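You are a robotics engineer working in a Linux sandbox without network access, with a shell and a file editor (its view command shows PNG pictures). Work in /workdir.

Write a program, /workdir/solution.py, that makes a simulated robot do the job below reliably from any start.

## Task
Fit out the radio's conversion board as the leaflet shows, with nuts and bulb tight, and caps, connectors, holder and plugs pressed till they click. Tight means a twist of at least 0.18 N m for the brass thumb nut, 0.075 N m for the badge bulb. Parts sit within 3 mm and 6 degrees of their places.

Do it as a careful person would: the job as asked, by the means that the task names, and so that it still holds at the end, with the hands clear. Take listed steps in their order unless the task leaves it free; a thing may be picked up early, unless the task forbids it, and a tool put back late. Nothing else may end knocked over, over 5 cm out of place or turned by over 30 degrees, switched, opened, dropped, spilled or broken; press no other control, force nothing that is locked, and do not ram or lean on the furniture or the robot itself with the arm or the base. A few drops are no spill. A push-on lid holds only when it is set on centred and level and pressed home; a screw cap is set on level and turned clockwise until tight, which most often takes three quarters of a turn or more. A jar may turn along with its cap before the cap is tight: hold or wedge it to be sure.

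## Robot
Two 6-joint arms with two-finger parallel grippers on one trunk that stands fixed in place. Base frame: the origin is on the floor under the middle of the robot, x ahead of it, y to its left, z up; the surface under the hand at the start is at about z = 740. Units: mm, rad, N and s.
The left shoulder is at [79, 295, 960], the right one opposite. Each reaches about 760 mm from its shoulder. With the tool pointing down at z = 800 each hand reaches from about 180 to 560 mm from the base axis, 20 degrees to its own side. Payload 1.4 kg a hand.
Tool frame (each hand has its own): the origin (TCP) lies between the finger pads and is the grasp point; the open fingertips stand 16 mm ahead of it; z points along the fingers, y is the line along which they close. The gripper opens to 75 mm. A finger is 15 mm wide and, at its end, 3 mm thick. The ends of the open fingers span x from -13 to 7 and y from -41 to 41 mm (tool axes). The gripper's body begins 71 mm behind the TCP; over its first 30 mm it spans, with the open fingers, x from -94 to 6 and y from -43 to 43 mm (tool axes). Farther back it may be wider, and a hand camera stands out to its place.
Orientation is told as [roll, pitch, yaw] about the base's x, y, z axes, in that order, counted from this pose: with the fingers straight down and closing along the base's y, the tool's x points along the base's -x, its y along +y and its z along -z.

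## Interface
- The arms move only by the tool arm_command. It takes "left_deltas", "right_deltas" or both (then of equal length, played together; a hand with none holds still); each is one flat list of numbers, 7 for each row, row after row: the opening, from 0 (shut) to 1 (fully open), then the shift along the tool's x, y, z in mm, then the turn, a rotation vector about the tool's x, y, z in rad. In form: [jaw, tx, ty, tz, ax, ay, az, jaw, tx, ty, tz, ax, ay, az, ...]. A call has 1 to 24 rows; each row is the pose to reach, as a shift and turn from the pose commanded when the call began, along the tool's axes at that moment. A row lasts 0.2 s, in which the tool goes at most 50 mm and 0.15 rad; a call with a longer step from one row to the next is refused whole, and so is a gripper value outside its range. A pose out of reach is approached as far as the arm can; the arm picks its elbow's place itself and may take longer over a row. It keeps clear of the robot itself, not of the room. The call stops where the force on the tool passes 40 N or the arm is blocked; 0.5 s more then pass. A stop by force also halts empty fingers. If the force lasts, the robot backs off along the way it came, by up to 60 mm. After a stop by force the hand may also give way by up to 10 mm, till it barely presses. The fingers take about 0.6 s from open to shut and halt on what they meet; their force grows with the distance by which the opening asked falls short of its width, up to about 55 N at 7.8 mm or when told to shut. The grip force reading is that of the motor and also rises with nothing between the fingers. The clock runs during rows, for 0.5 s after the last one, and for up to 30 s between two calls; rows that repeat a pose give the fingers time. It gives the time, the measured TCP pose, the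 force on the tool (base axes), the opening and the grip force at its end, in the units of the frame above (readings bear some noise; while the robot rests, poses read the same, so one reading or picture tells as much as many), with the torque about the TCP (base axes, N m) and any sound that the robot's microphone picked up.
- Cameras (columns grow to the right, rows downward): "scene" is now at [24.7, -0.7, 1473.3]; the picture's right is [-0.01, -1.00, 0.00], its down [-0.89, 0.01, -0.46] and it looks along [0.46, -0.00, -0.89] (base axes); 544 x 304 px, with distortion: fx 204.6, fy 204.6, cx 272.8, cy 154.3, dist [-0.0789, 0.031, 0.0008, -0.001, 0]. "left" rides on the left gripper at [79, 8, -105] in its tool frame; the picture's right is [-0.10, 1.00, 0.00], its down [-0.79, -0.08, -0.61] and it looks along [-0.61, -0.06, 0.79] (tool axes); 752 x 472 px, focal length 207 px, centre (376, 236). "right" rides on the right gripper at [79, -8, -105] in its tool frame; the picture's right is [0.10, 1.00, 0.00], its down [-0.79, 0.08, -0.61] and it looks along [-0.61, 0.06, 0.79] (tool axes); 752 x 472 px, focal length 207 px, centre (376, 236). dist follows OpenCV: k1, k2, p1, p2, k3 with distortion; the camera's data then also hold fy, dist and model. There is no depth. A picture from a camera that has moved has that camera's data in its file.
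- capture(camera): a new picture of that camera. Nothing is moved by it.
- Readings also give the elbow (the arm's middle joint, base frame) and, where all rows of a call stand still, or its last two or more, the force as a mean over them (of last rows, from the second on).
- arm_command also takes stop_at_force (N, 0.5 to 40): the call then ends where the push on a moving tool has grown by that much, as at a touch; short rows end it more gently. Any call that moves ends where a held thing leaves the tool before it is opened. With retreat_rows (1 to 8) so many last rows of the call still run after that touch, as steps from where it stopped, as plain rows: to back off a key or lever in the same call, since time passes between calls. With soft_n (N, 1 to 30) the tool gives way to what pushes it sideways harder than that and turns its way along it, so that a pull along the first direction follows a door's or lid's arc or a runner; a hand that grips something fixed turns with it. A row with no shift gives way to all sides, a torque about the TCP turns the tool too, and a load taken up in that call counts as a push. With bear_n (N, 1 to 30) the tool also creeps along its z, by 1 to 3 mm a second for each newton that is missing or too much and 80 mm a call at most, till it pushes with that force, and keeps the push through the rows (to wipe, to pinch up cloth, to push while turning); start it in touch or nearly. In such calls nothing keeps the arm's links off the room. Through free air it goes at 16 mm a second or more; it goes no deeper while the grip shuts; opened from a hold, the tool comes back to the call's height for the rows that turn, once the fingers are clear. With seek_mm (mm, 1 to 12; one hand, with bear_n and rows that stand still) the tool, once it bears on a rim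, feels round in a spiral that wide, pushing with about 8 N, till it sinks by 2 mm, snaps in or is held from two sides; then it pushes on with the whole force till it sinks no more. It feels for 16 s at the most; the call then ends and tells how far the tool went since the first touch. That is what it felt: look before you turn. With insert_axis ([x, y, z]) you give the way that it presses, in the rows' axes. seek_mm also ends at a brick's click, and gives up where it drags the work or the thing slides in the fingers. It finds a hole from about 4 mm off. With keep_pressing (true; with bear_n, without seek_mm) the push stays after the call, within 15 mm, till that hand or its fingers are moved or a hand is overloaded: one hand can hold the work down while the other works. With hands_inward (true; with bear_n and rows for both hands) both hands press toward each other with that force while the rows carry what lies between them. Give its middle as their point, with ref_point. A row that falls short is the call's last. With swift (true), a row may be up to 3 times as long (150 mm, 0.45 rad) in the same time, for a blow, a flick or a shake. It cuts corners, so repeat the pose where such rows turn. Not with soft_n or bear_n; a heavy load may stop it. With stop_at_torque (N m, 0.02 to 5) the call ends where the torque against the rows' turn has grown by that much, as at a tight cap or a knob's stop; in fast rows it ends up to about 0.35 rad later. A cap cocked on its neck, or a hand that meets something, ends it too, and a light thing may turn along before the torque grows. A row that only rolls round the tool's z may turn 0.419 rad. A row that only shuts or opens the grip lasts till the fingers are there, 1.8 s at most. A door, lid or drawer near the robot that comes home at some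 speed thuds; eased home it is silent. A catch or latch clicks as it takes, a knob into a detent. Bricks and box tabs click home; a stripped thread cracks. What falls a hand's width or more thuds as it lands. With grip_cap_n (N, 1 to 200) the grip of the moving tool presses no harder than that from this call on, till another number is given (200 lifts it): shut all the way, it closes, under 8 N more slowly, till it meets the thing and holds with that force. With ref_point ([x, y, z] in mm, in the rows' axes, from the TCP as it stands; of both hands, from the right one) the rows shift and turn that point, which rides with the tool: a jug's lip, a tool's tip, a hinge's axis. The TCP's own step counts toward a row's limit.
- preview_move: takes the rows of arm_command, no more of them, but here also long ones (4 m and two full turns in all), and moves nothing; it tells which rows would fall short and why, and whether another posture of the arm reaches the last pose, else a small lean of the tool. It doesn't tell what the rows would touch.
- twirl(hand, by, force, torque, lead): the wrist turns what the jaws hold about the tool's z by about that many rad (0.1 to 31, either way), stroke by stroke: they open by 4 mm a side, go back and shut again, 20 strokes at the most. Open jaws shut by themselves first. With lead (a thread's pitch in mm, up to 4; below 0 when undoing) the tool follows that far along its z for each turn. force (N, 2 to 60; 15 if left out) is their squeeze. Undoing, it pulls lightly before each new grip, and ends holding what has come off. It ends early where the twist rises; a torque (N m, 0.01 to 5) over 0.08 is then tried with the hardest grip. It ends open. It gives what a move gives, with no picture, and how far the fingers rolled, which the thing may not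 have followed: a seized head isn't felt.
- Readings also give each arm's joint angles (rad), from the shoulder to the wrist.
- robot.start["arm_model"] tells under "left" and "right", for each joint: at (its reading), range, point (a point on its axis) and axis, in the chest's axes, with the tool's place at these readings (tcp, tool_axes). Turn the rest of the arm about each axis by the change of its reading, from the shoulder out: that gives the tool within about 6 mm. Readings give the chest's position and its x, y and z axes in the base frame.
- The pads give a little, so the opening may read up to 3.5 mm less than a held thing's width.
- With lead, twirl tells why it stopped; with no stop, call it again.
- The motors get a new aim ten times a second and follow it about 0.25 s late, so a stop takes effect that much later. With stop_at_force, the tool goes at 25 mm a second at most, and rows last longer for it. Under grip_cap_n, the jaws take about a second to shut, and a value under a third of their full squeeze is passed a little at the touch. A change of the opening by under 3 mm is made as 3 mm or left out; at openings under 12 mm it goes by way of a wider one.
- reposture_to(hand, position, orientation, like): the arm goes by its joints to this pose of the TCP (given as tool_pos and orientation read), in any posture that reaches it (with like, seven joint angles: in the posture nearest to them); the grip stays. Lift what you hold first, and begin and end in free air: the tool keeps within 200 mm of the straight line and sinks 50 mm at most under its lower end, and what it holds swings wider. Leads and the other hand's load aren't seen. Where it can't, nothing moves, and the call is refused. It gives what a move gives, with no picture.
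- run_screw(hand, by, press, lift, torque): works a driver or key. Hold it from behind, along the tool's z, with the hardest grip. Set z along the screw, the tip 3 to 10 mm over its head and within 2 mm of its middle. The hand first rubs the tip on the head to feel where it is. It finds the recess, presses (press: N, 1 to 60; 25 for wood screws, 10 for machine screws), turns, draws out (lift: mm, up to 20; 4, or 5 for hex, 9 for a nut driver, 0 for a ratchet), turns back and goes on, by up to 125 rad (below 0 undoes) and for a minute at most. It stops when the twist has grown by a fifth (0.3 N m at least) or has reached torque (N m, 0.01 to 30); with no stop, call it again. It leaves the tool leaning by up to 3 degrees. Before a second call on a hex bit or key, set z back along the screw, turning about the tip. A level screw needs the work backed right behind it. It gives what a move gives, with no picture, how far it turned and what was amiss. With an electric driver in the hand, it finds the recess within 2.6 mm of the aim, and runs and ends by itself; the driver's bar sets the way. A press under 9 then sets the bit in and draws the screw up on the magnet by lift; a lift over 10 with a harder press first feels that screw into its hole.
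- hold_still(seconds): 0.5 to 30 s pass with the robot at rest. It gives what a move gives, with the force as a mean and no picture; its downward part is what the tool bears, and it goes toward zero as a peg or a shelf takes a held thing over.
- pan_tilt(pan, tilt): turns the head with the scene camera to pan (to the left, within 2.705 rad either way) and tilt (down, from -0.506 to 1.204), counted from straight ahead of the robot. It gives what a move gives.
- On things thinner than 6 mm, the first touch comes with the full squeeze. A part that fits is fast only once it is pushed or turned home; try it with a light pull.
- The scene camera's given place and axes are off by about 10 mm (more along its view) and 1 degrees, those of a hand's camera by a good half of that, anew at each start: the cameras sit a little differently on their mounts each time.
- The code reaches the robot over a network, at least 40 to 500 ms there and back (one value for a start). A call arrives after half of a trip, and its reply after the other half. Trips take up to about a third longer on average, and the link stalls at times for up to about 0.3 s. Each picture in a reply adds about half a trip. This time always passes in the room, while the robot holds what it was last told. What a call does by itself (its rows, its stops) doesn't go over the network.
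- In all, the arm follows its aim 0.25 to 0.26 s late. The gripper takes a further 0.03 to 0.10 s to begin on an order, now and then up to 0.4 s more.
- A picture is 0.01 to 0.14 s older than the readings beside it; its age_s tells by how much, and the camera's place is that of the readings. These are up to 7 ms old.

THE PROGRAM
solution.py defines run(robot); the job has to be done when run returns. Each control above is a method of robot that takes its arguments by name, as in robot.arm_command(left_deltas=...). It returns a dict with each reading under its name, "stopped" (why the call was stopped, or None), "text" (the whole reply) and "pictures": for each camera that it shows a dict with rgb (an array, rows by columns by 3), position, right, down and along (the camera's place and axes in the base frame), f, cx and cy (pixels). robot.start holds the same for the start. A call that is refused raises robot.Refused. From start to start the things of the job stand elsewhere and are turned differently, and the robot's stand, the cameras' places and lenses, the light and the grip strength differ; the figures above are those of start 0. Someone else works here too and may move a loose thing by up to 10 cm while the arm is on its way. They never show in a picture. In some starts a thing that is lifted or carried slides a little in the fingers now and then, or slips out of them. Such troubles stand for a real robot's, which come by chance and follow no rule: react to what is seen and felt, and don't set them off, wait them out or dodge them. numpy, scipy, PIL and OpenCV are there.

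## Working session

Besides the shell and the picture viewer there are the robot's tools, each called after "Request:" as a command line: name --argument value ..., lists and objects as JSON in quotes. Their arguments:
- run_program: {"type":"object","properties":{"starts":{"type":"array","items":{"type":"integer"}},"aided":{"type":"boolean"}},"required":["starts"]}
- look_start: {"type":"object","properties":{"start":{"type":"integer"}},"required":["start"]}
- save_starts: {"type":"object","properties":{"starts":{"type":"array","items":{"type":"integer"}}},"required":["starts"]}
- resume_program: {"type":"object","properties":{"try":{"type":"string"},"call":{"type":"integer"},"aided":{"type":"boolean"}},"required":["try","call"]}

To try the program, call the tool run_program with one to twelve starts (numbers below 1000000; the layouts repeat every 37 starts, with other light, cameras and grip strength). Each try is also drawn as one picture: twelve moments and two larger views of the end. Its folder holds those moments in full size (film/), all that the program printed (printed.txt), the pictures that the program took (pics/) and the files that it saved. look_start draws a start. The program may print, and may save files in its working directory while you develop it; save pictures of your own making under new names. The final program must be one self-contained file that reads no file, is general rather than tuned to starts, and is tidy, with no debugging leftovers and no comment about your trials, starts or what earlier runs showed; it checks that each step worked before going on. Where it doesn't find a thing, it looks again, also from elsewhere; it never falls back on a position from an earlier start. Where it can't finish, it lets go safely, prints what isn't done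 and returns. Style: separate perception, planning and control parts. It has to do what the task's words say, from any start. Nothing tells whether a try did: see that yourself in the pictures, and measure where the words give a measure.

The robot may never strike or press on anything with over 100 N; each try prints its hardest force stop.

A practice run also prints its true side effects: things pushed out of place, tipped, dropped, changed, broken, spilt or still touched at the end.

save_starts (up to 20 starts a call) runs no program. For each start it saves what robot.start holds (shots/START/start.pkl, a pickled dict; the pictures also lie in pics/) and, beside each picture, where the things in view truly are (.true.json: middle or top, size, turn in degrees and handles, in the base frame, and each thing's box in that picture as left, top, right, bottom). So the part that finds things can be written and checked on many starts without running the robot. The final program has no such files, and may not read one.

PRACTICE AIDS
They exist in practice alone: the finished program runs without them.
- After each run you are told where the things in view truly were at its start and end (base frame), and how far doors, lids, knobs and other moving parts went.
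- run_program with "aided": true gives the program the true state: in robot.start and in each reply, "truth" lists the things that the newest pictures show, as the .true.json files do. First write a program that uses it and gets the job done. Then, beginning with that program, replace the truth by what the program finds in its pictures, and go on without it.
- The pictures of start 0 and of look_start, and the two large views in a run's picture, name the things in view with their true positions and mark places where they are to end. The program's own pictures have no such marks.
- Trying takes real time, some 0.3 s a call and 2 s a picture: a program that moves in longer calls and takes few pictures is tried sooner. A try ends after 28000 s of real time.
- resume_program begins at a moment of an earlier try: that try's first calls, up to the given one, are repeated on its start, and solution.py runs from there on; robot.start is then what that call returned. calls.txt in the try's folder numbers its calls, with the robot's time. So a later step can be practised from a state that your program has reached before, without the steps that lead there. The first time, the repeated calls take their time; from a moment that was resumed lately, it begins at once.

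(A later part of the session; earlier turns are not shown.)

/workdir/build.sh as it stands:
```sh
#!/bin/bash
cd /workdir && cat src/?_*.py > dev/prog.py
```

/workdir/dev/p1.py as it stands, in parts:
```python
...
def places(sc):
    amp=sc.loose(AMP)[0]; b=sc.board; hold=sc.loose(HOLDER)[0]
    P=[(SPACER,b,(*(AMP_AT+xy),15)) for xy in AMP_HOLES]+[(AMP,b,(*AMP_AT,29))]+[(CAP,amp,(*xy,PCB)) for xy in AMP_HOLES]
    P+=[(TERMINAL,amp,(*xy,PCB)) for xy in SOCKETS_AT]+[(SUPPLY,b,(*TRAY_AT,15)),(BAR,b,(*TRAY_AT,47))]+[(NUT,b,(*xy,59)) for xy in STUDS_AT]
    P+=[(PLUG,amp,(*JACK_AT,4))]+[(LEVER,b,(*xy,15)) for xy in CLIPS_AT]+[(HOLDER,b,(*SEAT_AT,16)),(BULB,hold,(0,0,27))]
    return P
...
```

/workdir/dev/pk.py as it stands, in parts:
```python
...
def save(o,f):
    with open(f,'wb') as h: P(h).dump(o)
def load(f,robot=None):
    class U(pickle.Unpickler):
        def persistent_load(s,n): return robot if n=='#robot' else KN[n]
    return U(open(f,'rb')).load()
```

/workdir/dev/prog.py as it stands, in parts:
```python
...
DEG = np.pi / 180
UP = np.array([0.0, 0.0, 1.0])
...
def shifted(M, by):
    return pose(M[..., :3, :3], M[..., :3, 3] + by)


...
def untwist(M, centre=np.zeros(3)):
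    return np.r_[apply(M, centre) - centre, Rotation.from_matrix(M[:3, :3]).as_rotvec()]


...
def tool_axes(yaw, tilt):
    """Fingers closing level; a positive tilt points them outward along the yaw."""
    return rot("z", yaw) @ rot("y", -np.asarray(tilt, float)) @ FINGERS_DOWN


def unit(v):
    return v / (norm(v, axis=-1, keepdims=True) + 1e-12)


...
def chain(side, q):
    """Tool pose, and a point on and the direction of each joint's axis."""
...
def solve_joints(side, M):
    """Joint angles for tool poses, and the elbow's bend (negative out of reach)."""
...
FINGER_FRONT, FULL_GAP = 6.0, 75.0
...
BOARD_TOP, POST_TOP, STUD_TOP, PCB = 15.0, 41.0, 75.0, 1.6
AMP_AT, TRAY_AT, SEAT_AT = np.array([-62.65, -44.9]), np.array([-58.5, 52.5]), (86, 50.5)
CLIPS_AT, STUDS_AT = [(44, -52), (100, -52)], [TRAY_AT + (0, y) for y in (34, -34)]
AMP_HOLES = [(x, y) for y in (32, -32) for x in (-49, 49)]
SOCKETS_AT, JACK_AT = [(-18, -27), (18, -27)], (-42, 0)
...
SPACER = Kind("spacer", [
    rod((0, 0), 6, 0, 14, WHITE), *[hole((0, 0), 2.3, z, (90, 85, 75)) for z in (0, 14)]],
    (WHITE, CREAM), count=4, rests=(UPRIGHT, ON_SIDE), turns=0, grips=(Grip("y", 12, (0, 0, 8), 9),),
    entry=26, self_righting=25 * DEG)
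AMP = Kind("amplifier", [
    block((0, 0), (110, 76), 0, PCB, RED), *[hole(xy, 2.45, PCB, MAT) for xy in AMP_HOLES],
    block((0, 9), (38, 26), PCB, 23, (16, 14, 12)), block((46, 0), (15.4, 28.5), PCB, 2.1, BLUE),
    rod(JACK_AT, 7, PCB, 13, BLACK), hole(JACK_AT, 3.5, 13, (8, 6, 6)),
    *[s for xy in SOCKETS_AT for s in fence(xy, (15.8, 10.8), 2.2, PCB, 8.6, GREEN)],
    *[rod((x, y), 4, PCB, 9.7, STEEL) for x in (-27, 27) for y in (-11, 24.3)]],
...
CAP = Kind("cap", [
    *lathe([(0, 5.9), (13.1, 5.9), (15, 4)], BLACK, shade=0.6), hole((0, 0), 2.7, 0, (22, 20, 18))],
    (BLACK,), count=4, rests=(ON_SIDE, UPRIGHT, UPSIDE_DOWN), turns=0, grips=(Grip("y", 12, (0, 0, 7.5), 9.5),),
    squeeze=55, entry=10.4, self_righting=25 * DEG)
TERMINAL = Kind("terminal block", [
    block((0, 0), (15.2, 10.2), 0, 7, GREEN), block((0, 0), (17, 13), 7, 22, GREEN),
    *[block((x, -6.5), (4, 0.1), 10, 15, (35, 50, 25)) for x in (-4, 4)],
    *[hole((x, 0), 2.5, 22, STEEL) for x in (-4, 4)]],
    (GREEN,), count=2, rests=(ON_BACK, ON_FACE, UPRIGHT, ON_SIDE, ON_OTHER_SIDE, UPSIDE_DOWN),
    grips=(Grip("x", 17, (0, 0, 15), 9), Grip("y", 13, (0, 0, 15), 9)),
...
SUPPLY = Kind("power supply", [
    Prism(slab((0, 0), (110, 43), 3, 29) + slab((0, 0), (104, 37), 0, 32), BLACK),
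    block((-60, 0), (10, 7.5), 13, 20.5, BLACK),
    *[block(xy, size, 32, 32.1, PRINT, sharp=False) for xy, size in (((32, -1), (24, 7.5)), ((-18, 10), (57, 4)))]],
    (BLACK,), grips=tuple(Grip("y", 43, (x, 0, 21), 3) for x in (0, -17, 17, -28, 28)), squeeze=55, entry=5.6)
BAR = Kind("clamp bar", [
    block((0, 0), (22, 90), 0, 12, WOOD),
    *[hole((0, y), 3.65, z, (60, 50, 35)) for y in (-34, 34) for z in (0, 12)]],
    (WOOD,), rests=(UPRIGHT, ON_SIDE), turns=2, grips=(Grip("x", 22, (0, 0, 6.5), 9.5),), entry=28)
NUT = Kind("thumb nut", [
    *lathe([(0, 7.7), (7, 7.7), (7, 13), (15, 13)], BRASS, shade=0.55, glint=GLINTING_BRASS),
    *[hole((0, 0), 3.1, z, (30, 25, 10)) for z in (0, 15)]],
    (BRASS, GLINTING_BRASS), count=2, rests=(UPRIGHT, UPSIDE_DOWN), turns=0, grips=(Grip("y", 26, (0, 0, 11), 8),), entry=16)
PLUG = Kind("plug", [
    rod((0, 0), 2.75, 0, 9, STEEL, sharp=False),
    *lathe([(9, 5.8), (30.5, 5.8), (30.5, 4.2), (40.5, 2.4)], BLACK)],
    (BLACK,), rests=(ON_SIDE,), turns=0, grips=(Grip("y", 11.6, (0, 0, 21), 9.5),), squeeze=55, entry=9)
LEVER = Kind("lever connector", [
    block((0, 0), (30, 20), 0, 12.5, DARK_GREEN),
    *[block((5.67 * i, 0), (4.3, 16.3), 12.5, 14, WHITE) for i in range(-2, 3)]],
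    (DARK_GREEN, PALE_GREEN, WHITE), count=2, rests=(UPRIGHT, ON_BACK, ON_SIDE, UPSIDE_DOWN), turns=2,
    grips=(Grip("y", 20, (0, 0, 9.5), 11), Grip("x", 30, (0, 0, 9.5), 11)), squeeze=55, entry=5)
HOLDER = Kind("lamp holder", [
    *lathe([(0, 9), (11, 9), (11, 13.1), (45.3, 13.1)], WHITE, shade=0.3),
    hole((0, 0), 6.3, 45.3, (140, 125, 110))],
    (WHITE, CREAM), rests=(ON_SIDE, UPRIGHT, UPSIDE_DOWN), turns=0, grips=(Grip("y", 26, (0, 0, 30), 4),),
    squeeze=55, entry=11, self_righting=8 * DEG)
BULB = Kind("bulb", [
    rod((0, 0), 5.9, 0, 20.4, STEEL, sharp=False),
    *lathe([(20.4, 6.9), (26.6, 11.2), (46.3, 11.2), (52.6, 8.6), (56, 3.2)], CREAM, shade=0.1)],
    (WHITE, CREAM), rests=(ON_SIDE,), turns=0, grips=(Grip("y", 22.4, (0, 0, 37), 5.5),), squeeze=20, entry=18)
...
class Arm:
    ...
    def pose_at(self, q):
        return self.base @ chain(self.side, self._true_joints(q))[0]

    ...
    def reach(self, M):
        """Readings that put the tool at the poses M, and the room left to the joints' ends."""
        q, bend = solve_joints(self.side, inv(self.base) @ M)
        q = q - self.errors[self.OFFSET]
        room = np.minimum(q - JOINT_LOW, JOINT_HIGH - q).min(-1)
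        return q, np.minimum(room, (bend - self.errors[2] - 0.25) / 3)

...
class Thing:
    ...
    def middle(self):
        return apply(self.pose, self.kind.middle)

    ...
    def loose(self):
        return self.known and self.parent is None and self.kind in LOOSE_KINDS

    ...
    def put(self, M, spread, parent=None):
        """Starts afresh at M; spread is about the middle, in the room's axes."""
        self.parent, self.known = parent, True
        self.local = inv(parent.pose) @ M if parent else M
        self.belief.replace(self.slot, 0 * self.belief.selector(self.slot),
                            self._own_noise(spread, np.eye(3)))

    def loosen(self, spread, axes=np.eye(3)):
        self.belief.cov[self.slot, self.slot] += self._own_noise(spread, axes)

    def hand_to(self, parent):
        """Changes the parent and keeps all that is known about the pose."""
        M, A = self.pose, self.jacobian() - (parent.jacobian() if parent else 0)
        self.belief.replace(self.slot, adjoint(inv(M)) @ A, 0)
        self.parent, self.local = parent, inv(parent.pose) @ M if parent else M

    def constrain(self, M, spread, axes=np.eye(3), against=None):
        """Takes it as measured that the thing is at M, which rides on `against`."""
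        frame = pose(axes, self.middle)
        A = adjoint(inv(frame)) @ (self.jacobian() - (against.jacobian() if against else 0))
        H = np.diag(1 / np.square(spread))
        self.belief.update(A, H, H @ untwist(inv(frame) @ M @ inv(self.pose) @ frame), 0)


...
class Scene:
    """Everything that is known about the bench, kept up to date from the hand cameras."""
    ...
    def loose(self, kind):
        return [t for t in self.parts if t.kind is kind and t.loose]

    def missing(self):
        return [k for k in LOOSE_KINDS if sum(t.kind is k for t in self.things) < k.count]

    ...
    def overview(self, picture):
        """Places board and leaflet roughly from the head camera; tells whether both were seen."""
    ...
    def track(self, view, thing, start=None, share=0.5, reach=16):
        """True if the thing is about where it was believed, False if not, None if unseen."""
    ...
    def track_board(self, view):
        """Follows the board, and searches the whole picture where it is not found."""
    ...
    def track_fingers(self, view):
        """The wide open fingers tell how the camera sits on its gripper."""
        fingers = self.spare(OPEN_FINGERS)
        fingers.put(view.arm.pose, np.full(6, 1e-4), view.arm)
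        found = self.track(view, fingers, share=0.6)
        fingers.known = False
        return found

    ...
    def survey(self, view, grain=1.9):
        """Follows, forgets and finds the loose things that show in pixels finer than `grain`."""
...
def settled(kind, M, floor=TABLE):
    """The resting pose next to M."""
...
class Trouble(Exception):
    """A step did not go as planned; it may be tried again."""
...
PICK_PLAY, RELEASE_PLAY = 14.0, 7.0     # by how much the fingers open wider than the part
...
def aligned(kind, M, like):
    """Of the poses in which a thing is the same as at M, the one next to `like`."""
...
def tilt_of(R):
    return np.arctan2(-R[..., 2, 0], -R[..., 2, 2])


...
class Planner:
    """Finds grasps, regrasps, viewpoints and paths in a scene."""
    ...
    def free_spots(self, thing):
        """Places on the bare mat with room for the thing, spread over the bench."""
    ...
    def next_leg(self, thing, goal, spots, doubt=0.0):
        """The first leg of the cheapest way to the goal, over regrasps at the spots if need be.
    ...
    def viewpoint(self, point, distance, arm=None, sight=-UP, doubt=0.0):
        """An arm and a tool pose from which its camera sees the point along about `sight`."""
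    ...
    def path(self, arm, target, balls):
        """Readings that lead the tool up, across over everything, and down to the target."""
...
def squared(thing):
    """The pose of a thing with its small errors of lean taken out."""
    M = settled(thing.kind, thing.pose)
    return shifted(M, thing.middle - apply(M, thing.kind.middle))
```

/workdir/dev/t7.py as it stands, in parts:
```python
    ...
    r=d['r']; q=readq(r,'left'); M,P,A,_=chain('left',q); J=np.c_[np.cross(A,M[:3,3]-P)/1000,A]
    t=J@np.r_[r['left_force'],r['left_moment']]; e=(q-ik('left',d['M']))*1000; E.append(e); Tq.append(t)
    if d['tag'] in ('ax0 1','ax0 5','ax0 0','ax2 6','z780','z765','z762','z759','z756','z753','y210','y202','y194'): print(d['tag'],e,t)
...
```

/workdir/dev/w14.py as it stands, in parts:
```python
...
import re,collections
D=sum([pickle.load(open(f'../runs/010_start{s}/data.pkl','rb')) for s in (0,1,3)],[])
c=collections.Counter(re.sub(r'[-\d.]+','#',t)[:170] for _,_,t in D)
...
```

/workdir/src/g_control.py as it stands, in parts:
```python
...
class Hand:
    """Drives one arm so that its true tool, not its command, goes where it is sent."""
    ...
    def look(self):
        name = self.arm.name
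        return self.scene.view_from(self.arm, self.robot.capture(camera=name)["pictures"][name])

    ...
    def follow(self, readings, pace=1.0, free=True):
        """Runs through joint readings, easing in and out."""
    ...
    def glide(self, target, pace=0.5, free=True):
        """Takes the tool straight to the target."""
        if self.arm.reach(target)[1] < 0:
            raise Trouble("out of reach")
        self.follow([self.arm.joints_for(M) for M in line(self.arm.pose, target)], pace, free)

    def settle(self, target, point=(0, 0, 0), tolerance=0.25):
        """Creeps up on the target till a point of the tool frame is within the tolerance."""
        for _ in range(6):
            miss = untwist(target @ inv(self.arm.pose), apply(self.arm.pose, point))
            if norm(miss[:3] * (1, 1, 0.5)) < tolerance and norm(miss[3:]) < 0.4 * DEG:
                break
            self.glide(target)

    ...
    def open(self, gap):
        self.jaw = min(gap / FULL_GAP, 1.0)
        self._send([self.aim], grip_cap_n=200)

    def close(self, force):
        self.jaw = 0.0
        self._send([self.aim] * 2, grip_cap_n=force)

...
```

```bash
cd /workdir && cat > src/h_skills.py <<'EOF'
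# ======================================================================================
# Control: handling parts
# ======================================================================================

class Fitter:
    """Looks, picks, lays, sets in, presses and screws with either hand."""

    def __init__(self, robot):
        self.robot, self.scene = robot, Scene(robot.start)
        self.planner = Planner(self.scene)
        self.hands = {arm: Hand(robot, self.scene, arm) for arm in self.scene.arms.values()}
        self.finger_views = dict.fromkeys(self.hands, 0)

    # ---- travelling and looking

    def park(self, hand):
        if not hand.parked:
            hand.jaw = 1.0
            hand.follow(self.planner.path(hand.arm, hand.parking, hand.balls))
            hand.parked = True

    def travel(self, hand, target):
        for other in self.hands.values():
            if other is not hand:
                self.park(other)
        hand.follow(self.planner.path(hand.arm, target, hand.balls))

    def observe(self, point, distance, arm=None, sight=-UP, doubt=0.0):
        arm, tool = self.planner.viewpoint(point, distance, arm, sight, doubt)
        hand = self.hands[arm]
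        hand.jaw = 1.0
        self.travel(hand, tool)
        view = hand.look()
        if self.finger_views[arm] < 4:
            self.finger_views[arm] += bool(self.scene.track_fingers(view))
        return view

    def find_board(self):
        scene = self.scene
        for hand in self.hands.values():
            hand.follow([hand.arm.reach(hand.parking)[0]])
            hand.parked = True
        for pan, tilt in ((0, 1.0), (0.15, 0.85), (-0.15, 1.15)):
            self.robot.pan_tilt(pan=pan, tilt=tilt)
            if scene.overview(self.robot.capture(camera="scene")["pictures"]["scene"]):
                return
        raise Trouble("the board is not to be seen")

    def explore(self, doubt=0.0):
        """Looks over the whole mat with both hands."""
        scene = self.scene
        for arm in self.hands:
            for attempt in range(5):
                sight = unit(np.array([0.35, 0.5 * arm.side * (-1) ** attempt, -1]))
                if scene.track_board(self.observe(scene.board.middle, 270, arm, sight, 0.2 * attempt)) and attempt:
                    break
            for ahead, out in ((-130, 100), (-90, 280), (80, 280), (-60, 400)):
                point = scene.board.pose[:3, 3] + (ahead, out * arm.side, 0)
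                scene.survey(self.observe(point, 270, arm, doubt=doubt))

    def inspect(self, thing):
        """Takes a close look from above, to be sure which way round a small part lies."""
        for doubt in (0, 0.3, 0.6):
            if thing.known and thing.grain > 0.62:
                self.scene.survey(self.observe(thing.middle, 100, doubt=doubt), 1.0)
        if not thing.known:
            raise Trouble(f"the {thing.kind.name} is not where it was")

    # ---- taking and leaving

    def pick(self, thing, leg):
        scene, hand, kind = self.scene, self.hands[leg.arm], thing.kind

        def grasp():
            return aligned(kind, squared(thing), leg.start) @ leg.grasp

        hand.jaw = (leg.width + PICK_PLAY) / FULL_GAP
        self.travel(hand, shifted(grasp(), 30 * UP))
        view = hand.look()
        scene.track(view, scene.board)
        if not scene.track(view, thing):
            scene.survey(view)
            raise Trouble(f"the {kind.name} is not where it was")
        hand.glide(shifted(grasp(), 16 * UP))
        hand.glide(shifted(grasp(), 2 * UP), 0.25)
        scene.track(hand.look(), thing)
        hand.settle(grasp(), tolerance=0.4)
        hand.close(kind.squeeze)
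        thing.hand_to(hand.arm)
        hand.held = thing
        self._centre_in_fingers(hand, leg)
        hand.glide(shifted(hand.arm.pose, 25 * UP), 0.4)
        seen = scene.track(hand.look(), thing)
        if not leg.width - 4.5 < hand.arm.gap < leg.width + 1.5:
            raise Trouble(f"the {kind.name} is not held right")

    @staticmethod
    def _centre_in_fingers(hand, leg):
        thing, tool = hand.held, hand.arm.pose
        thing.loosen([0.4, 3, 0.4, 5 * DEG, 1 * DEG, 5 * DEG], tool[:3, :3])
        thing.constrain(tool @ inv(leg.grasp), [99, 0.1, 99, 0.4 * DEG, 99, 0.4 * DEG], tool[:3, :3], hand.arm)

    def let_go(self, hand, host=None):
        thing, hand.held = hand.held, None
        thing.hand_to(host)
        hand.open(hand.arm.gap + RELEASE_PLAY + 1.5)
        hand.glide(shifted(hand.arm.pose, 30 * UP), 0.4)

    def lay(self, hand, leg):
        thing = hand.held

        def tool(height):
            return shifted(leg.end, height * UP) @ inv(thing.local)

        self.travel(hand, tool(20))
        view = hand.look()
        self.scene.track(view, self.scene.board)
        self.scene.track(view, thing)
        hand.glide(tool(4), 0.25)
        hand.settle(tool(0.3), tolerance=0.5)
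        self.let_go(hand)
        thing.put(settled(thing.kind, thing.pose), [3, 3, 0.2, 0.6 * DEG, 0.6 * DEG, 6 * DEG])
        view = hand.look()
        if not self.scene.track(view, thing):
            self.scene.survey(view)

    def hover(self, hand, place, leg):
        """Brings the held part right over its place; gives the tool's pose for a height over it."""
        scene, thing = self.scene, hand.held
        spin = inv(place.pose) @ leg.end

        def tool(height):
            return shifted(place.pose, height * UP) @ spin @ inv(thing.local)

        self.travel(hand, tool(thing.kind.entry + 12))
        for _ in range(2):
            view = hand.look()
            if not scene.track_board(view):
                raise Trouble("the board is not seen")
            if place.host is not scene.board:
                scene.track(view, place.host)
            scene.track(view, thing)
            hand.settle(tool(thing.kind.entry + 3), thing.local[:3, 3])
        return tool


EOF
cat > src/i_job.py <<'EOF'
# ======================================================================================
# The job
# ======================================================================================

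@dataclass(eq=False)
class Place:
    """Where the leaflet wants a part: on the board, or on the part in another place."""
    kind: Kind
    on: object
    at: tuple
    part: Thing = None

    @property
    def host(self):
        return self.on.part if isinstance(self.on, Place) else self.on

    @property
    def pose(self):
        return self.host.pose @ pose(p=self.at)


def leaflet_steps(board):
    amp, holder = Place(AMP, board, (*AMP_AT, BOARD_TOP + 14)), Place(HOLDER, board, (*SEAT_AT, 16))
    return [*[Place(SPACER, board, (*(AMP_AT + xy), BOARD_TOP)) for xy in AMP_HOLES], amp,
            *[Place(CAP, amp, (*xy, PCB)) for xy in AMP_HOLES],
            *[Place(TERMINAL, amp, (*xy, PCB)) for xy in SOCKETS_AT],
            Place(SUPPLY, board, (*TRAY_AT, BOARD_TOP)), Place(BAR, board, (*TRAY_AT, BOARD_TOP + 32)),
            *[Place(NUT, board, (*xy, BOARD_TOP + 44)) for xy in STUDS_AT],
            Place(PLUG, amp, (*JACK_AT, 4)),
            *[Place(LEVER, board, (*xy, BOARD_TOP)) for xy in CLIPS_AT],
            holder, Place(BULB, holder, (0, 0, 27))]


class Job:
    def __init__(self, robot):
        self.fitter = Fitter(robot)
        self.scene, self.planner = self.fitter.scene, self.fitter.planner
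        self.places = leaflet_steps(self.scene.board)
EOF
./build.sh
cat > dev/harness.py <<'EOF'
"""dev wrapper: logging, checkpoints"""
import sys,os,time,pickle,inspect
sys.path.insert(0,'/workdir/dev')
import prog,pk
from prog import *
np.set_printoptions(precision=2,suppress=True,linewidth=200)
LOG=open('log.txt','w',buffering=1)
def log(*a): print(*a,file=LOG)
class Rob:
    IS_ROBOT=1
    def __init__(s,robot,n=0): s.r=robot; s.n=n; s.start=robot.start; s.Refused=robot.Refused; s.last=robot.start; s.recs=[]
    def __getattr__(s,name):
        def f(**kw):
            who=[fr.function for fr in inspect.stack(0)[1:7] if fr.function not in('_send','w','run','f')]
            try: r=getattr(s.r,name)(**kw)
            except s.Refused as e: s.n+=1; log(s.n,name,'REFUSED',e); raise
            s.n+=1; s.last=r; h='left' if 'left_deltas' in kw or kw.get('hand')=='left' else 'right'
            if name in('arm_command','twirl'):
                extra=[l for l in r['text'].split('\n') if not l.startswith(('left_','right_','chest','head','clock'))]
                log(s.n,f"{r['clock']:.0f}s",h[0],'<'.join(who[:4]),len(kw.get(h+'_deltas',[]))//7,np.array(r[h+'_tool_pos']),'F',np.array(r.get(h+'_mean force',r[h+'_force'])),'M',np.array(r[h+'_moment']),'gap',r[h+'_finger_gap'],r[h+'_grip_force'],*extra)
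            else: log(s.n,name,kw,'<'.join(who[1:4]))
            if 'truth' in r: s.truth=r['truth']
            return r
        return f
def wrap(cls,name,after):
    g=getattr(cls,name)
    def w(*a,**k):
        r=g(*a,**k); after(r,*a,**k); return r
    setattr(cls,name,w)
D=np.array([1,1,1,1/DEG,1/DEG,1/DEG])
LASTFIT=[None]
wrap(Scene,'measure',lambda r,*a,**k: LASTFIT.__setitem__(0,r[0]))
def _tr(r,sc,v,t,*a,**k):
    f=LASTFIT[0]; LASTFIT[0]=None
    if inspect.stack(0)[2].function not in('survey','_settle'): log('      track',t.kind.name,r,f and (f.count,round(float(f.share),2),round(float(f.surprise),1),f.move*D))
wrap(Scene,'track',_tr)
def _look(v,h):
    v.n=h.robot.n; h.robot.view=v
    os.makedirs('st',exist_ok=True)
    pickle.dump(dict(cam=v.camera,arm=h.arm.name,tool=h.arm.pose,gap=h.arm.gap,things=[(t.kind.name,t.pose,isinstance(t.parent,Arm)) for t in h.scene.things],f=v.f,c=v.centre),open(f'st/{v.n}.pkl','wb'))
    cv2.imwrite(f'st/{v.n}.jpg',(np.exp(v.log)-20).clip(0,255).astype('u1')[...,::-1],[cv2.IMWRITE_JPEG_QUALITY,97,cv2.IMWRITE_JPEG_SAMPLING_FACTOR,cv2.IMWRITE_JPEG_SAMPLING_FACTOR_444])
wrap(Hand,'look',_look)
def _fol(r,h,readings,pace=1,free=True):
    if VERBOSE[0]: log('      miss mrad',(readings[-1]-h.arm.q)*1e3,'way',h.way.astype(int),'mm',untwist(h.arm.pose_at(readings[-1])@inv(h.arm.pose),h.arm.pose[:3,3])[:3])
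VERBOSE=[False]
wrap(Hand,'follow',_fol)
def desc(T): return f'yaw {np.arctan2(-T[0,1],T[1,1])/DEG:.0f} tilt {tilt_of(T)/DEG:.0f}'
wrap(Planner,'next_leg',lambda l,p,t,*a,**k: log('  LEG',t.kind.name,t.middle.round(),l.arm.name,f'cost {l.cost:.1f}',desc(l.start@l.grasp),'->',desc(l.end@l.grasp),'final' if l.final else l.end[:3,3].round(),'width',l.width))
def ck(job,rob): pk.save(job,f'ck{rob.n}.pkl'); log('CHECKPOINT',rob.n)
def resume(robot,path):
    rob=Rob(robot,int(path.split('ck')[-1].split('.')[0])); return pk.load('/workdir/runs/'+path,rob),rob
EOF
cat > solution.py <<'EOF'
import sys; sys.path.insert(0,'/workdir/dev')
from harness import *
def bring(job,rob,place,thing=None):
    f=job.fitter
    for n in range(4):
        th=thing or job.scene.loose(place.kind)[0]
        if th.kind in(CAP,TERMINAL): f.inspect(th)
        leg=job.planner.next_leg(th,place.pose,job.planner.free_spots(th)); hand=f.hands[leg.arm]
        f.pick(th,leg)
        if leg.final: return hand,leg
        f.lay(hand,leg); thing=th
def run(robot):
    rob=Rob(robot); job=Job(rob); f=job.fitter; VERBOSE[0]=True
    f.find_board(); f.explore(); log('missing',[k.name for k in job.scene.missing()]); ck(job,rob)
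    for place in job.places[:5]:
        hand,leg=bring(job,rob,place); tool=f.hover(hand,place,leg); th=hand.held; e=th.kind.entry
        for h in (e-2,e-6,e/3,0):
            hand.glide(tool(h),.15,free=False); log('   h',h,'is',(inv(place.pose)@th.pose)[:3,3])
        place.part=th; f.let_go(hand,place.host); th.put(aligned(th.kind,place.pose,th.pose),[.4,.4,.3,.005,.005,.005],place.host)
        v=hand.look(); job.scene.track_board(v); job.scene.track(v,th); log('   rests',th.local[:3,3]-place.at); ck(job,rob)
EOF
```

```text
(no output)
```

Request:
run_program --starts '[0]'

```text
start 0: the program ran to its end; ended at 294 s after 212 calls; force stops 0; side effects: none; picture: runs/011_start0/film.png
truly, at the start (base frame, mm): conversion board middle [476.0, 76.0, 778.0], turned -93.0 degrees; red amplifier module middle [549.0, -167.0, 751.0], turned 16.0 degrees; white spacer middle [516.0, -88.0, 747.0], turned 147.0 degrees; white spacer middle [610.0, 142.0, 747.0], turned 158.0 degrees; white spacer middle [439.0, -207.0, 747.0], turned -79.0 degrees; black power supply middle [541.0, 311.0, 756.0], turned 31.0 degrees; wooden clamp bar middle [300.0, 186.0, 746.0], turned -160.0 degrees; black post cap middle [442.0, -302.0, 746.0], turned -131.0 degrees; black post cap middle [299.0, -71.0, 746.0], turned 76.0 degrees; black post cap middle [486.0, -254.0, 746.0], turned -111.0 degrees; black post cap middle [341.0, -92.0, 746.0], turned -155.0 degrees; green terminal block middle [288.0, -139.0, 746.0], turned 174.0 degrees; green terminal block middle [610.0, -39.0, 746.0], turned -128.0 degrees; brass thumb nut middle [308.0, 108.0, 747.0], turned 12.0 degrees; brass thumb nut middle [414.0, 281.0, 747.0], turned -105.0 degrees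; green lever connector middle [386.0, 399.0, 747.0], turned 0.0 degrees
truly, at the end (base frame, mm): conversion board middle [476.0, 76.0, 778.0], turned -93.0 degrees; red amplifier module middle [434.0, 140.0, 780.0], turned -93.0 degrees; white spacer middle [401.0, 92.0, 762.0], turned 5.0 degrees; white spacer middle [405.0, 191.0, 762.0], turned -97.0 degrees; white spacer middle [470.0, 196.0, 762.0], turned -100.0 degrees; white spacer middle [465.0, 90.0, 762.0], turned 175.0 degrees; black power supply middle [541.0, 311.0, 756.0], turned 31.0 degrees; wooden clamp bar middle [300.0, 186.0, 746.0], turned -160.0 degrees; black post cap middle [486.0, -254.0, 746.0], turned -111.0 degrees; green terminal block middle [610.0, -39.0, 746.0], turned -128.0 degrees; brass thumb nut middle [308.0, 108.0, 747.0], turned 12.0 degrees; brass thumb nut middle [414.0, 281.0, 747.0], turned -105.0 degrees; green lever connector middle [386.0, 399.0, 747.0], turned 0.0 degrees; green lever connector middle [653.0, 399.0, 747.0], turned 119.0 degrees; badge lamp holder middle [443.0, -150.0, 753.0], turned -11.0 degrees; badge bulb middle [384.0, 338.0, 750.0], turned 40.0 degrees
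```

```bash
cd /workdir
grep -n "CHECKPOINT" runs/011_start0/log.txt; awk '/CHECKPOINT/{n++} n==1' runs/011_start0/log.txt | cut -c1-190
```

```text
68:CHECKPOINT 30
152:CHECKPOINT 68
237:CHECKPOINT 107
321:CHECKPOINT 143
403:CHECKPOINT 180
476:CHECKPOINT 212
CHECKPOINT 30
  LEG spacer [611. 145. 747.] left cost 1.7 yaw 105 tilt -20 -> yaw -123 tilt -20 final width 12
31 67s r follow<park<travel<pick 22 [ 268.9 -487.9 1004.3] F [ 0.8 -0.5 -1.6] M [-0.04 -0.01  0.  ] gap 74.9 0.1 right joints allow a turn about the tool's z of: [2.094, -2.094]
      miss mrad [ -5.61   1.65  15.15 -10.53  -1.5   -1.27] way [-1 -1 -1  1 -1  1] mm [-1.38 -0.54 -4.05]
32 71s l follow<travel<pick<bring 16 [612.9 150.9 794.5] F [1.7 0.  0.9] M [-0.02  0.03 -0.02] gap 26.5 0.0 left joints allow a turn about the tool's z of: [0.349, 0.0]
      miss mrad [-4.41  7.88 -5.06  5.99  0.31 -2.8 ] way [ 1  1 -1 -1 -1  1] mm [-0.78  2.58 -3.12]
33 capture {'camera': 'left'} pick<bring<<module>
      track board False (698, 0.23, 8.2, array([ 0.81,  0.21,  1.88, -0.15,  0.12,  0.07]))
      track spacer True (45, 1.0, 10.3, array([ 1.05, -2.72,  4.74,  0.87, -0.24,  0.37]))
34 72s l follow<glide<pick<bring 3 [613.8 152.1 779.2] F [-1.5  0.3  2.3] M [-0.01 -0.01  0.03] gap 26.5 0.0 left joints allow a turn about the tool's z of: [0.175, 0.0]
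      miss mrad [  0.53   7.96 -12.06  10.56  -0.88   0.15] way [-1  1 -1 -1 -1 -1] mm [-0.7  -0.35 -1.22]
35 74s l follow<glide<pick<bring 3 [613.8 153.9 764. ] F [2.5 0.3 1.4] M [0.11 0.04 0.  ] gap 26.5 0.1 left joints allow a turn about the tool's z of: [0.175, 0.0]
      miss mrad [  4.95 -10.06  19.78 -13.86   3.59   6.3 ] way [-1  1 -1 -1 -1 -1] mm [-0.66 -2.12  0.02]
36 capture {'camera': 'left'} pick<bring<<module>
      track spacer True (53, 0.96, 3.6, array([ 0.3 , -0.69,  4.96, -0.09,  0.18, -0.1 ]))
37 75s l follow<glide<settle<pick 2 [611.8 151.9 762. ] F [-1.9  0.4 -1.5] M [ 0.02  0.01 -0.03] gap 26.5 0.0 left joints allow a turn about the tool's z of: [0.349, 0.0]
      miss mrad [  0.17  -5.5   10.45 -14.16   1.9    5.75] way [ 1 -1  1 -1  1  1] mm [1.61 0.1  0.42]
38 76s l follow<glide<settle<pick 1 [613.3 151.3 761.3] F [-4.   0.  -0.8] M [-0.01 -0.05 -0.04] gap 26.5 0.0 left joints allow a turn about the tool's z of: [0.349, 0.0]
      miss mrad [ -2.49   7.95 -19.83  17.6   -4.08  -4.82] way [ 1 -1  1 -1  1  1] mm [0.03 0.74 1.  ]
39 77s l follow<glide<settle<pick 1 [614.  153.7 762.4] F [-9.6 -0.3  1.2] M [0.05 0.   0.02] gap 26.5 0.1 left joints allow a turn about the tool's z of: [0.349, 0.0]
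      miss mrad [ 2.99 -3.87  8.36 -6.39  0.47 -3.38] way [-1  1 -1  1 -1 -1] mm [-0.67 -1.61 -0.08]
40 78s l follow<glide<settle<pick 1 [611.9 151.1 761.9] F [ 8.  -0.9 -1. ] M [0.02 0.06 0.01] gap 26.5 0.0 left joints allow a turn about the tool's z of: [0.349, 0.0]
      miss mrad [ -1.58   8.66 -19.91  11.57   1.58   0.07] way [ 1 -1  1 -1  1 -1] mm [1.43 0.98 0.4 ]
41 79s l follow<glide<settle<pick 1 [614.4 152.8 764.5] F [0.2 0.1 0.3] M [-0.03 -0.04  0.02] gap 26.5 0.1 left joints allow a turn about the tool's z of: [0.175, 0.0]
      miss mrad [ 0.7   1.43  6.7  -5.07 -2.91  1.1 ] way [-1  1 -1  1  1 -1] mm [-1.13 -0.68 -2.25]
42 80s l follow<glide<settle<pick 1 [613.7 152.6 759.7] F [-8.3 -0.4  1.3] M [ 0.08 -0.02  0.02] gap 26.5 0.2 left joints allow a turn about the tool's z of: [0.175, 0.0]
      miss mrad [  1.25 -13.47  17.16  -7.78   1.57  -1.29] way [ 1  1  1 -1 -1  1] mm [-0.39 -0.46  2.58]
43 82s l close<pick<bring<<module> 2 [613.8 151.4 760. ] F [-3.06  0.33  2.27] M [ 0.03 -0.08  0.09] gap 10.9 32.7 left joints allow a turn about the tool's z of: [0.175, 0.0]
44 83s l follow<glide<pick<bring 3 [613.4 149.2 788.5] F [-5.   0.8 -1.2] M [ 0.04 -0.04 -0.02] gap 10.9 32.8 left joints allow a turn about the tool's z of: [0.175, 0.0]
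      miss mrad [ -3.68  -2.25  18.55 -18.37   0.87   1.05] way [ 1 -1 -1  1 -1  1] mm [ 0.35  2.2  -3.48]
45 capture {'camera': 'left'} pick<bring<<module>
      track spacer False (31, 0.19, 1.1, array([0.49, 0.16, 0.35, 0.05, 0.21, 0.02]))
46 88s l follow<travel<hover 20 [474.8 165.1 882.5] F [ 3.  -0.6  0.3] M [-0.08  0.03  0.07] gap 10.9 32.9 left joints allow a turn about the tool's z of: [2.269, -1.92]
47 93s l follow<travel<hover 19 [460.2 193.3 803.3] F [0.5 0.2 2.7] M [-0.02  0.05 -0.02] gap 10.9 32.4 left joints allow a turn about the tool's z of: [0.349, -3.84]
      miss mrad [  1.23  11.74 -27.22  13.82   5.78  -1.71] way [ 1  1  1 -1  1  1] mm [ 4.54 -2.14  1.83]
48 capture {'camera': 'left'} hover<<module><_run_code
      track board True (502, 0.62, 6.0, array([-0.95, -0.6 ,  0.2 ,  0.01, -0.07,  0.01]))
      track spacer False (40, 0.45, 1.9, array([-0.77,  0.18, -0.79, -0.25,  0.32,  0.03]))
49 94s l follow<glide<settle<hover 2 [468.7 189.7 796.4] F [-4.8  3.4  1.6] M [-0.03  0.07 -0.02] gap 10.9 32.6 left joints allow a turn about the tool's z of: [0.349, -3.84]
      miss mrad [  0.64 -14.09  22.96  -4.22  -5.87  -0.17] way [ 1  1 -1 -1  1  1] mm [-4.79  1.38  0.01]
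50 95s l follow<glide<settle<hover 1 [462.5 192.2 797. ] F [ 3.2 -2.6 -1.4] M [0.03 0.01 0.05] gap 10.9 32.5 left joints allow a turn about the tool's z of: [0.349, -3.84]
      miss mrad [-0.12  5.63 -9.1   3.18 -2.97 -0.43] way [ 1 -1  1 -1 -1  1] mm [ 1.3  -1.13 -0.56]
51 96s l follow<glide<settle<hover 1 [464.7 189.7 795.6] F [-4.1  3.3  0.6] M [0.02 0.01 0.02] gap 10.7 32.8 left joints allow a turn about the tool's z of: [0.349, -3.84]
      miss mrad [-3.09 -7.88  9.09 -3.99 -3.02  0.79] way [ 1  1 -1  1 -1 -1] mm [-0.89  1.46  0.87]
52 97s l follow<glide<settle<hover 1 [464.2 192.1 796.3] F [ 0.7 -1.2 -1.5] M [ 0.   -0.05  0.02] gap 10.7 32.5 left joints allow a turn about the tool's z of: [0.349, -3.84]
      miss mrad [ 2.24 -0.95  0.55  0.16 -0.89  0.01] way [-1 -1  1 -1 -1  1] mm [-0.38 -0.99  0.16]
53 98s l follow<glide<settle<hover 1 [463.5 190.3 796.8] F [ 0.2 -0.4 -1.2] M [ 0.03 -0.01 -0.01] gap 10.7 33.3 left joints allow a turn about the tool's z of: [0.349, -3.84]
      miss mrad [-1.77  0.58  1.03 -2.25  1.11 -1.06] way [ 1 -1  1 -1 -1  1] mm [ 0.33  0.83 -0.32]
54 99s l follow<glide<settle<hover 1 [461.8 193.4 793.5] F [ 2.4 -1.6  0.2] M [0.   0.04 0.06] gap 10.7 32.6 left joints allow a turn about the tool's z of: [0.349, -3.84]
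      miss mrad [  3.01   1.15 -15.91  13.23   1.07   2.28] way [-1  1  1 -1  1 -1] mm [ 1.97 -2.33  2.98]
55 capture {'camera': 'left'} hover<<module><_run_code
      track board True (497, 0.61, 24.5, array([ 0.79,  1.56,  0.34,  0.13, -0.14,  0.3 ]))
      track spacer False (30, 0.2, 1.1, array([-0.58,  0.13, -0.23, -0.08,  0.14,  0.01]))
56 100s l follow<glide<settle<hover 1 [466.7 190.6 799.7] F [-3.3  2.6  1.6] M [-0.03 -0.04  0.01] gap 10.7 32.1 left joints allow a turn about the tool's z of: [0.349, -3.84]
      miss mrad [  0.74   1.11  15.05 -12.57   3.23   5.18] way [ 1  1 -1  1  1  1] mm [-2.49  1.57 -3.3 ]
57 101s l follow<glide<settle<hover 1 [462.8 192.1 794. ] F [-1.2  0.7  1.2] M [-0.01  0.07  0.01] gap 10.7 32.3 left joints allow a turn about the tool's z of: [0.349, -3.84]
      miss mrad [-1.23 -3.75 -4.13  4.41  0.87 -2.81] way [ 1  1  1 -1  1  1] mm [1.25 0.01 2.42]
58 102s l follow<glide<settle<hover 1 [466.6 191.3 800.1] F [-1.2  0.1 -2.1] M [-0.04 -0.04  0.03] gap 10.7 33.3 left joints allow a turn about the tool's z of: [0.349, -3.84]
      miss mrad [  1.46   0.4   17.39 -16.12   0.98  -1.64] way [-1 -1 -1  1  1 -1] mm [-2.44  0.82 -3.72]
59 103s l follow<glide<settle<hover 1 [461.1 192.1 792.8] F [ 3.4 -2.5  0.5] M [-0.05  0.04 -0.04] gap 10.7 32.9 left joints allow a turn about the tool's z of: [0.349, -3.84]
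      miss mrad [ -3.8    0.74 -19.14  17.56  -1.16  -0.85] way [ 1  1  1 -1  1 -1] mm [ 2.96 -0.06  3.58]
60 104s l follow<glide<settle<hover 1 [464.9 193.7 796.8] F [-1.3 -0.1 -1.4] M [-0.02 -0.02  0.03] gap 10.7 32.4 left joints allow a turn about the tool's z of: [0.349, -3.84]
      miss mrad [ 3.77  0.16  0.79 -0.61 -2.22  2.74] way [-1  1 -1  1 -1 -1] mm [-0.81 -1.67 -0.45]
61 105s l follow<glide<settle<hover 1 [463.4 191.2 795.8] F [0.6 0.5 0.6] M [-0.02  0.04 -0.06] gap 10.7 32.5 left joints allow a turn about the tool's z of: [0.349, -3.84]
      miss mrad [-3.35  0.2  -4.08  3.86 -2.28  1.48] way [ 1  1  1 -1 -1  1] mm [0.69 0.83 0.55]
62 106s l follow<glide<<module> 3 [463.3 193.7 792.4] F [-2.4 -0.2  1.8] M [ 0.03  0.01 -0.05] gap 10.7 32.6 left joints allow a turn about the tool's z of: [0.349, -3.84]
      miss mrad [  3.17   9.05 -11.53   6.38   0.84   2.18] way [-1  1  1 -1 -1  1] mm [ 0.79 -1.77 -1.05]
   h 24 is [-2.26 -1.6  25.05]
63 107s l follow<glide<<module> 3 [467.7 192.  791.9] F [-2.8  0.6  4.9] M [-0.06  0.04 -0.01] gap 10.7 32.1 left joints allow a turn about the tool's z of: [0.349, -3.84]
      miss mrad [  1.01   1.33  15.22 -11.56  -9.16   1.41] way [ 1  1 -1 -1  1  1] mm [-3.53  0.01 -4.61]
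   h 20 is [-0.84  2.9  24.65]
64 109s l follow<glide<<module> 4 [467.2 196.6 783.8] F [1.  1.5 1.7] M [ 0.17 -0.06 -0.02] gap 10.4 30.9 left joints allow a turn about the tool's z of: [0.349, -3.84]
      miss mrad [ -0.61  10.25  -0.83  -3.42 -41.24  -4.42] way [ 1  1  1 -1 -1  1] mm [-3.02 -4.57 -8.02]
   h 8.666666666666666 is [-5.9   2.47 16.86]
65 110s l follow<glide<<module> 5 [465.2 195.  770.3] F [0.9 0.4 2. ] M [0.09 0.01 0.02] gap 10.4 30.9 left joints allow a turn about the tool's z of: [0.349, -3.84]
      miss mrad [  0.96  -1.8    8.41 -13.85 -20.71  -2.76] way [ 1  1  1 -1 -1 -1] mm [-1.27 -3.06 -2.97]
   h 0 is [-4.08  0.42  3.06]
66 112s l open<let_go<<module><_run_code 1 [464.1 192.5 768.1] F [0.01 0.59 1.28] M [ 0.06 -0.01 -0.02] gap 18.5 0.1 left joints allow a turn about the tool's z of: [0.349, -3.84]
67 113s l follow<glide<let_go 4 [465.8 190.9 802. ] F [ 2.2 -0.7 -2.5] M [ 0.05  0.   -0.01] gap 18.5 0.0 left joints allow a turn about the tool's z of: [0.349, -3.84]
      miss mrad [ -1.16   3.77  12.9  -13.51   2.1   -2.06] way [ 1 -1 -1  1 -1 -1] mm [-1.58  1.77 -3.99]
68 capture {'camera': 'left'} <module><_run_code<_run_module_as_main
      track board True (502, 0.66, 14.6, array([-0.18, -1.48,  0.53, -0.16, -0.15, -0.08]))
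      track spacer False (42, 0.12, 0.6, array([-0.06,  0.38,  0.52, -0.16, -0.09,  0.01]))
   rests [0. 0. 0.]
```

View /workdir/runs/011_start0/film.png

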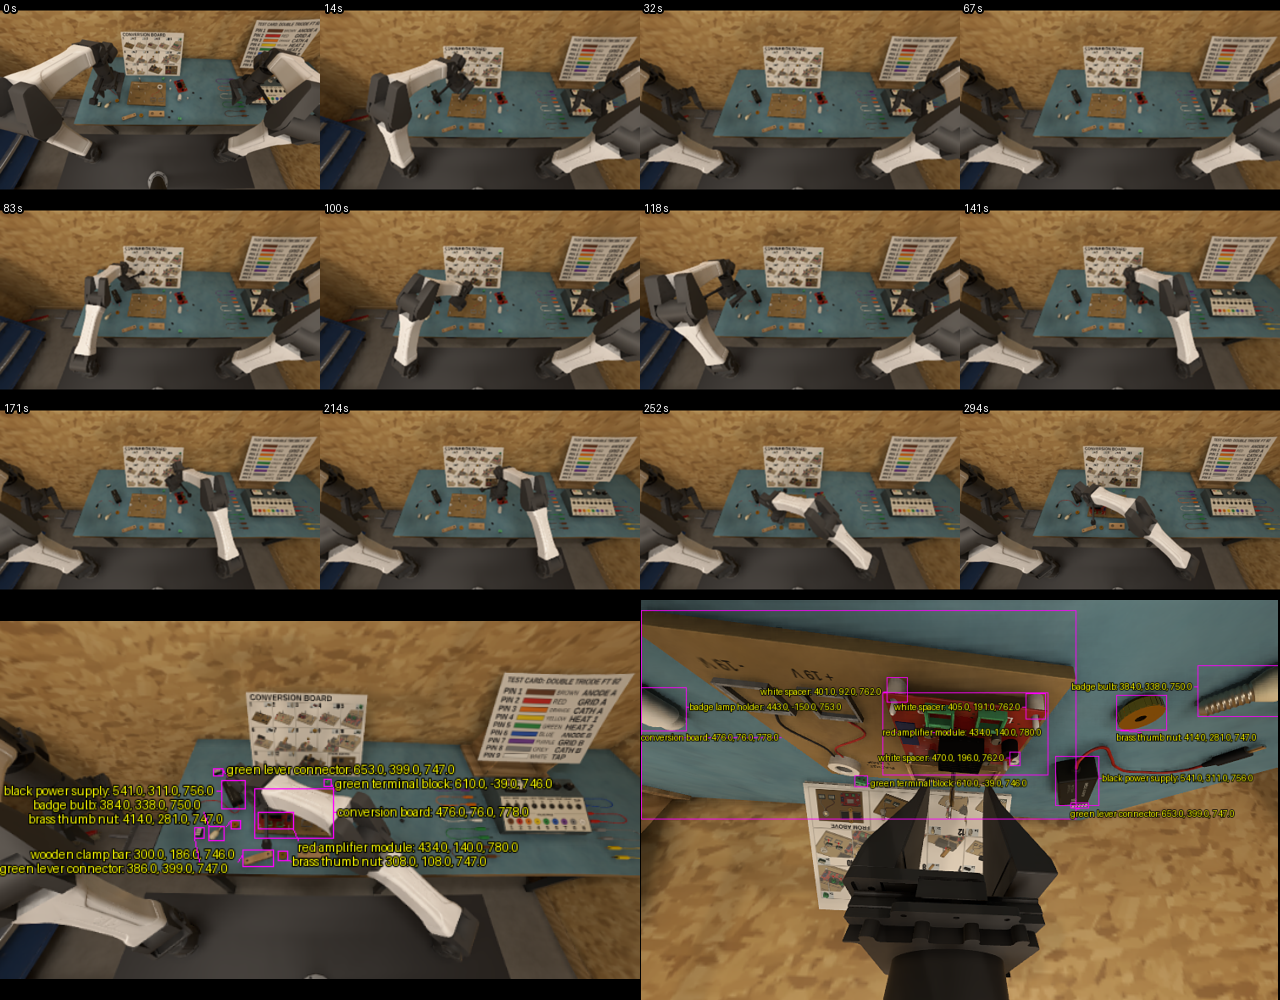

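```bash
cd /workdir && cat > solution.py <<'EOF'
import sys; sys.path.insert(0,'/workdir/dev')
from harness import *
def run(robot):
    out=[]; rng=np.random.default_rng(1); side=1
    for M in (pose(tool_axes(-.5,.3),[460,190,880]),pose(tool_axes(1.2,0.),[380,120,860])):
        q0=solve_joints(1,M)[0]
        r=robot.reposture_to(hand='left',position=M[:3,3].tolist(),orientation=Rotation.from_matrix(M[:3,:3]@FINGERS_DOWN).as_euler('xyz').tolist(),like=np.insert(q0,2,0).tolist())
        aim=[M]; q=[q0.copy()]
        def go(tag,dq,n):
            rows=[]
            for t in np.linspace(0,1,n+1)[1:]:
                A=chain(1,q[0]+t*dq)[0]; rows+=[1.,*untwist(inv(aim[0])@A)]
            r=robot.arm_command(left_deltas=[float(x) for x in rows]); aim[0]=A; q[0]=q[0]+dq
            out.append((tag,n,q[0].copy(),np.delete(r['left_joint angles'],2),r['left_tool_pos'],r['left_orientation'],r['left_force']))
        z=np.zeros(6); s=np.array([1,1,-1,1,1,1.])
        for i in range(3): go('still',z,1)
        for sg in (1,-1):
            for i in range(12): go('stair',sg*s*.003,1)
        for n in (1,6):
            for sg in (1,-1,1,-1): go('big',sg*s*.03,n)
        for i in range(2): go('still',z,3)
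        for i in range(14): go('rand',rng.normal(size=6)*.012,(1,4)[i%2])
    pickle.dump(out,open('data.pkl','wb'))
EOF
```

```text
(no output)
```

Request:
run_program --starts '[0]'

```text
start 0: the program ran to its end; ended at 112 s after 104 calls; force stops 0; side effects: none; picture: runs/012_start0/film.png
truly, at the start (base frame, mm): conversion board middle [476.0, 76.0, 778.0], turned -93.0 degrees; red amplifier module middle [549.0, -167.0, 751.0], turned 16.0 degrees; white spacer middle [516.0, -88.0, 747.0], turned 147.0 degrees; white spacer middle [610.0, 142.0, 747.0], turned 158.0 degrees; white spacer middle [439.0, -207.0, 747.0], turned -79.0 degrees; black power supply middle [541.0, 311.0, 756.0], turned 31.0 degrees; wooden clamp bar middle [300.0, 186.0, 746.0], turned -160.0 degrees; black post cap middle [442.0, -302.0, 746.0], turned -131.0 degrees; black post cap middle [299.0, -71.0, 746.0], turned 76.0 degrees; black post cap middle [486.0, -254.0, 746.0], turned -111.0 degrees; black post cap middle [341.0, -92.0, 746.0], turned -155.0 degrees; green terminal block middle [288.0, -139.0, 746.0], turned 174.0 degrees; green terminal block middle [610.0, -39.0, 746.0], turned -128.0 degrees; brass thumb nut middle [308.0, 108.0, 747.0], turned 12.0 degrees; brass thumb nut middle [414.0, 281.0, 747.0], turned -105.0 degrees; green lever connector middle [386.0, 399.0, 747.0], turned 0.0 degrees
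truly, at the end (base frame, mm): conversion board middle [476.0, 76.0, 778.0], turned -93.0 degrees; red amplifier module middle [549.0, -167.0, 751.0], turned 16.0 degrees; white spacer middle [516.0, -88.0, 747.0], turned 147.0 degrees; white spacer middle [610.0, 142.0, 747.0], turned 158.0 degrees; white spacer middle [439.0, -207.0, 747.0], turned -79.0 degrees; black power supply middle [541.0, 311.0, 756.0], turned 31.0 degrees; wooden clamp bar middle [300.0, 186.0, 746.0], turned -160.0 degrees; black post cap middle [442.0, -302.0, 746.0], turned -131.0 degrees; black post cap middle [299.0, -71.0, 746.0], turned 76.0 degrees; black post cap middle [486.0, -254.0, 746.0], turned -111.0 degrees; black post cap middle [341.0, -92.0, 746.0], turned -155.0 degrees; green terminal block middle [288.0, -139.0, 746.0], turned 174.0 degrees; green terminal block middle [610.0, -39.0, 746.0], turned -128.0 degrees; brass thumb nut middle [308.0, 108.0, 747.0], turned 12.0 degrees; brass thumb nut middle [414.0, 281.0, 747.0], turned -105.0 degrees; green lever connector middle [386.0, 399.0, 747.0], turned 0.0 degrees
```

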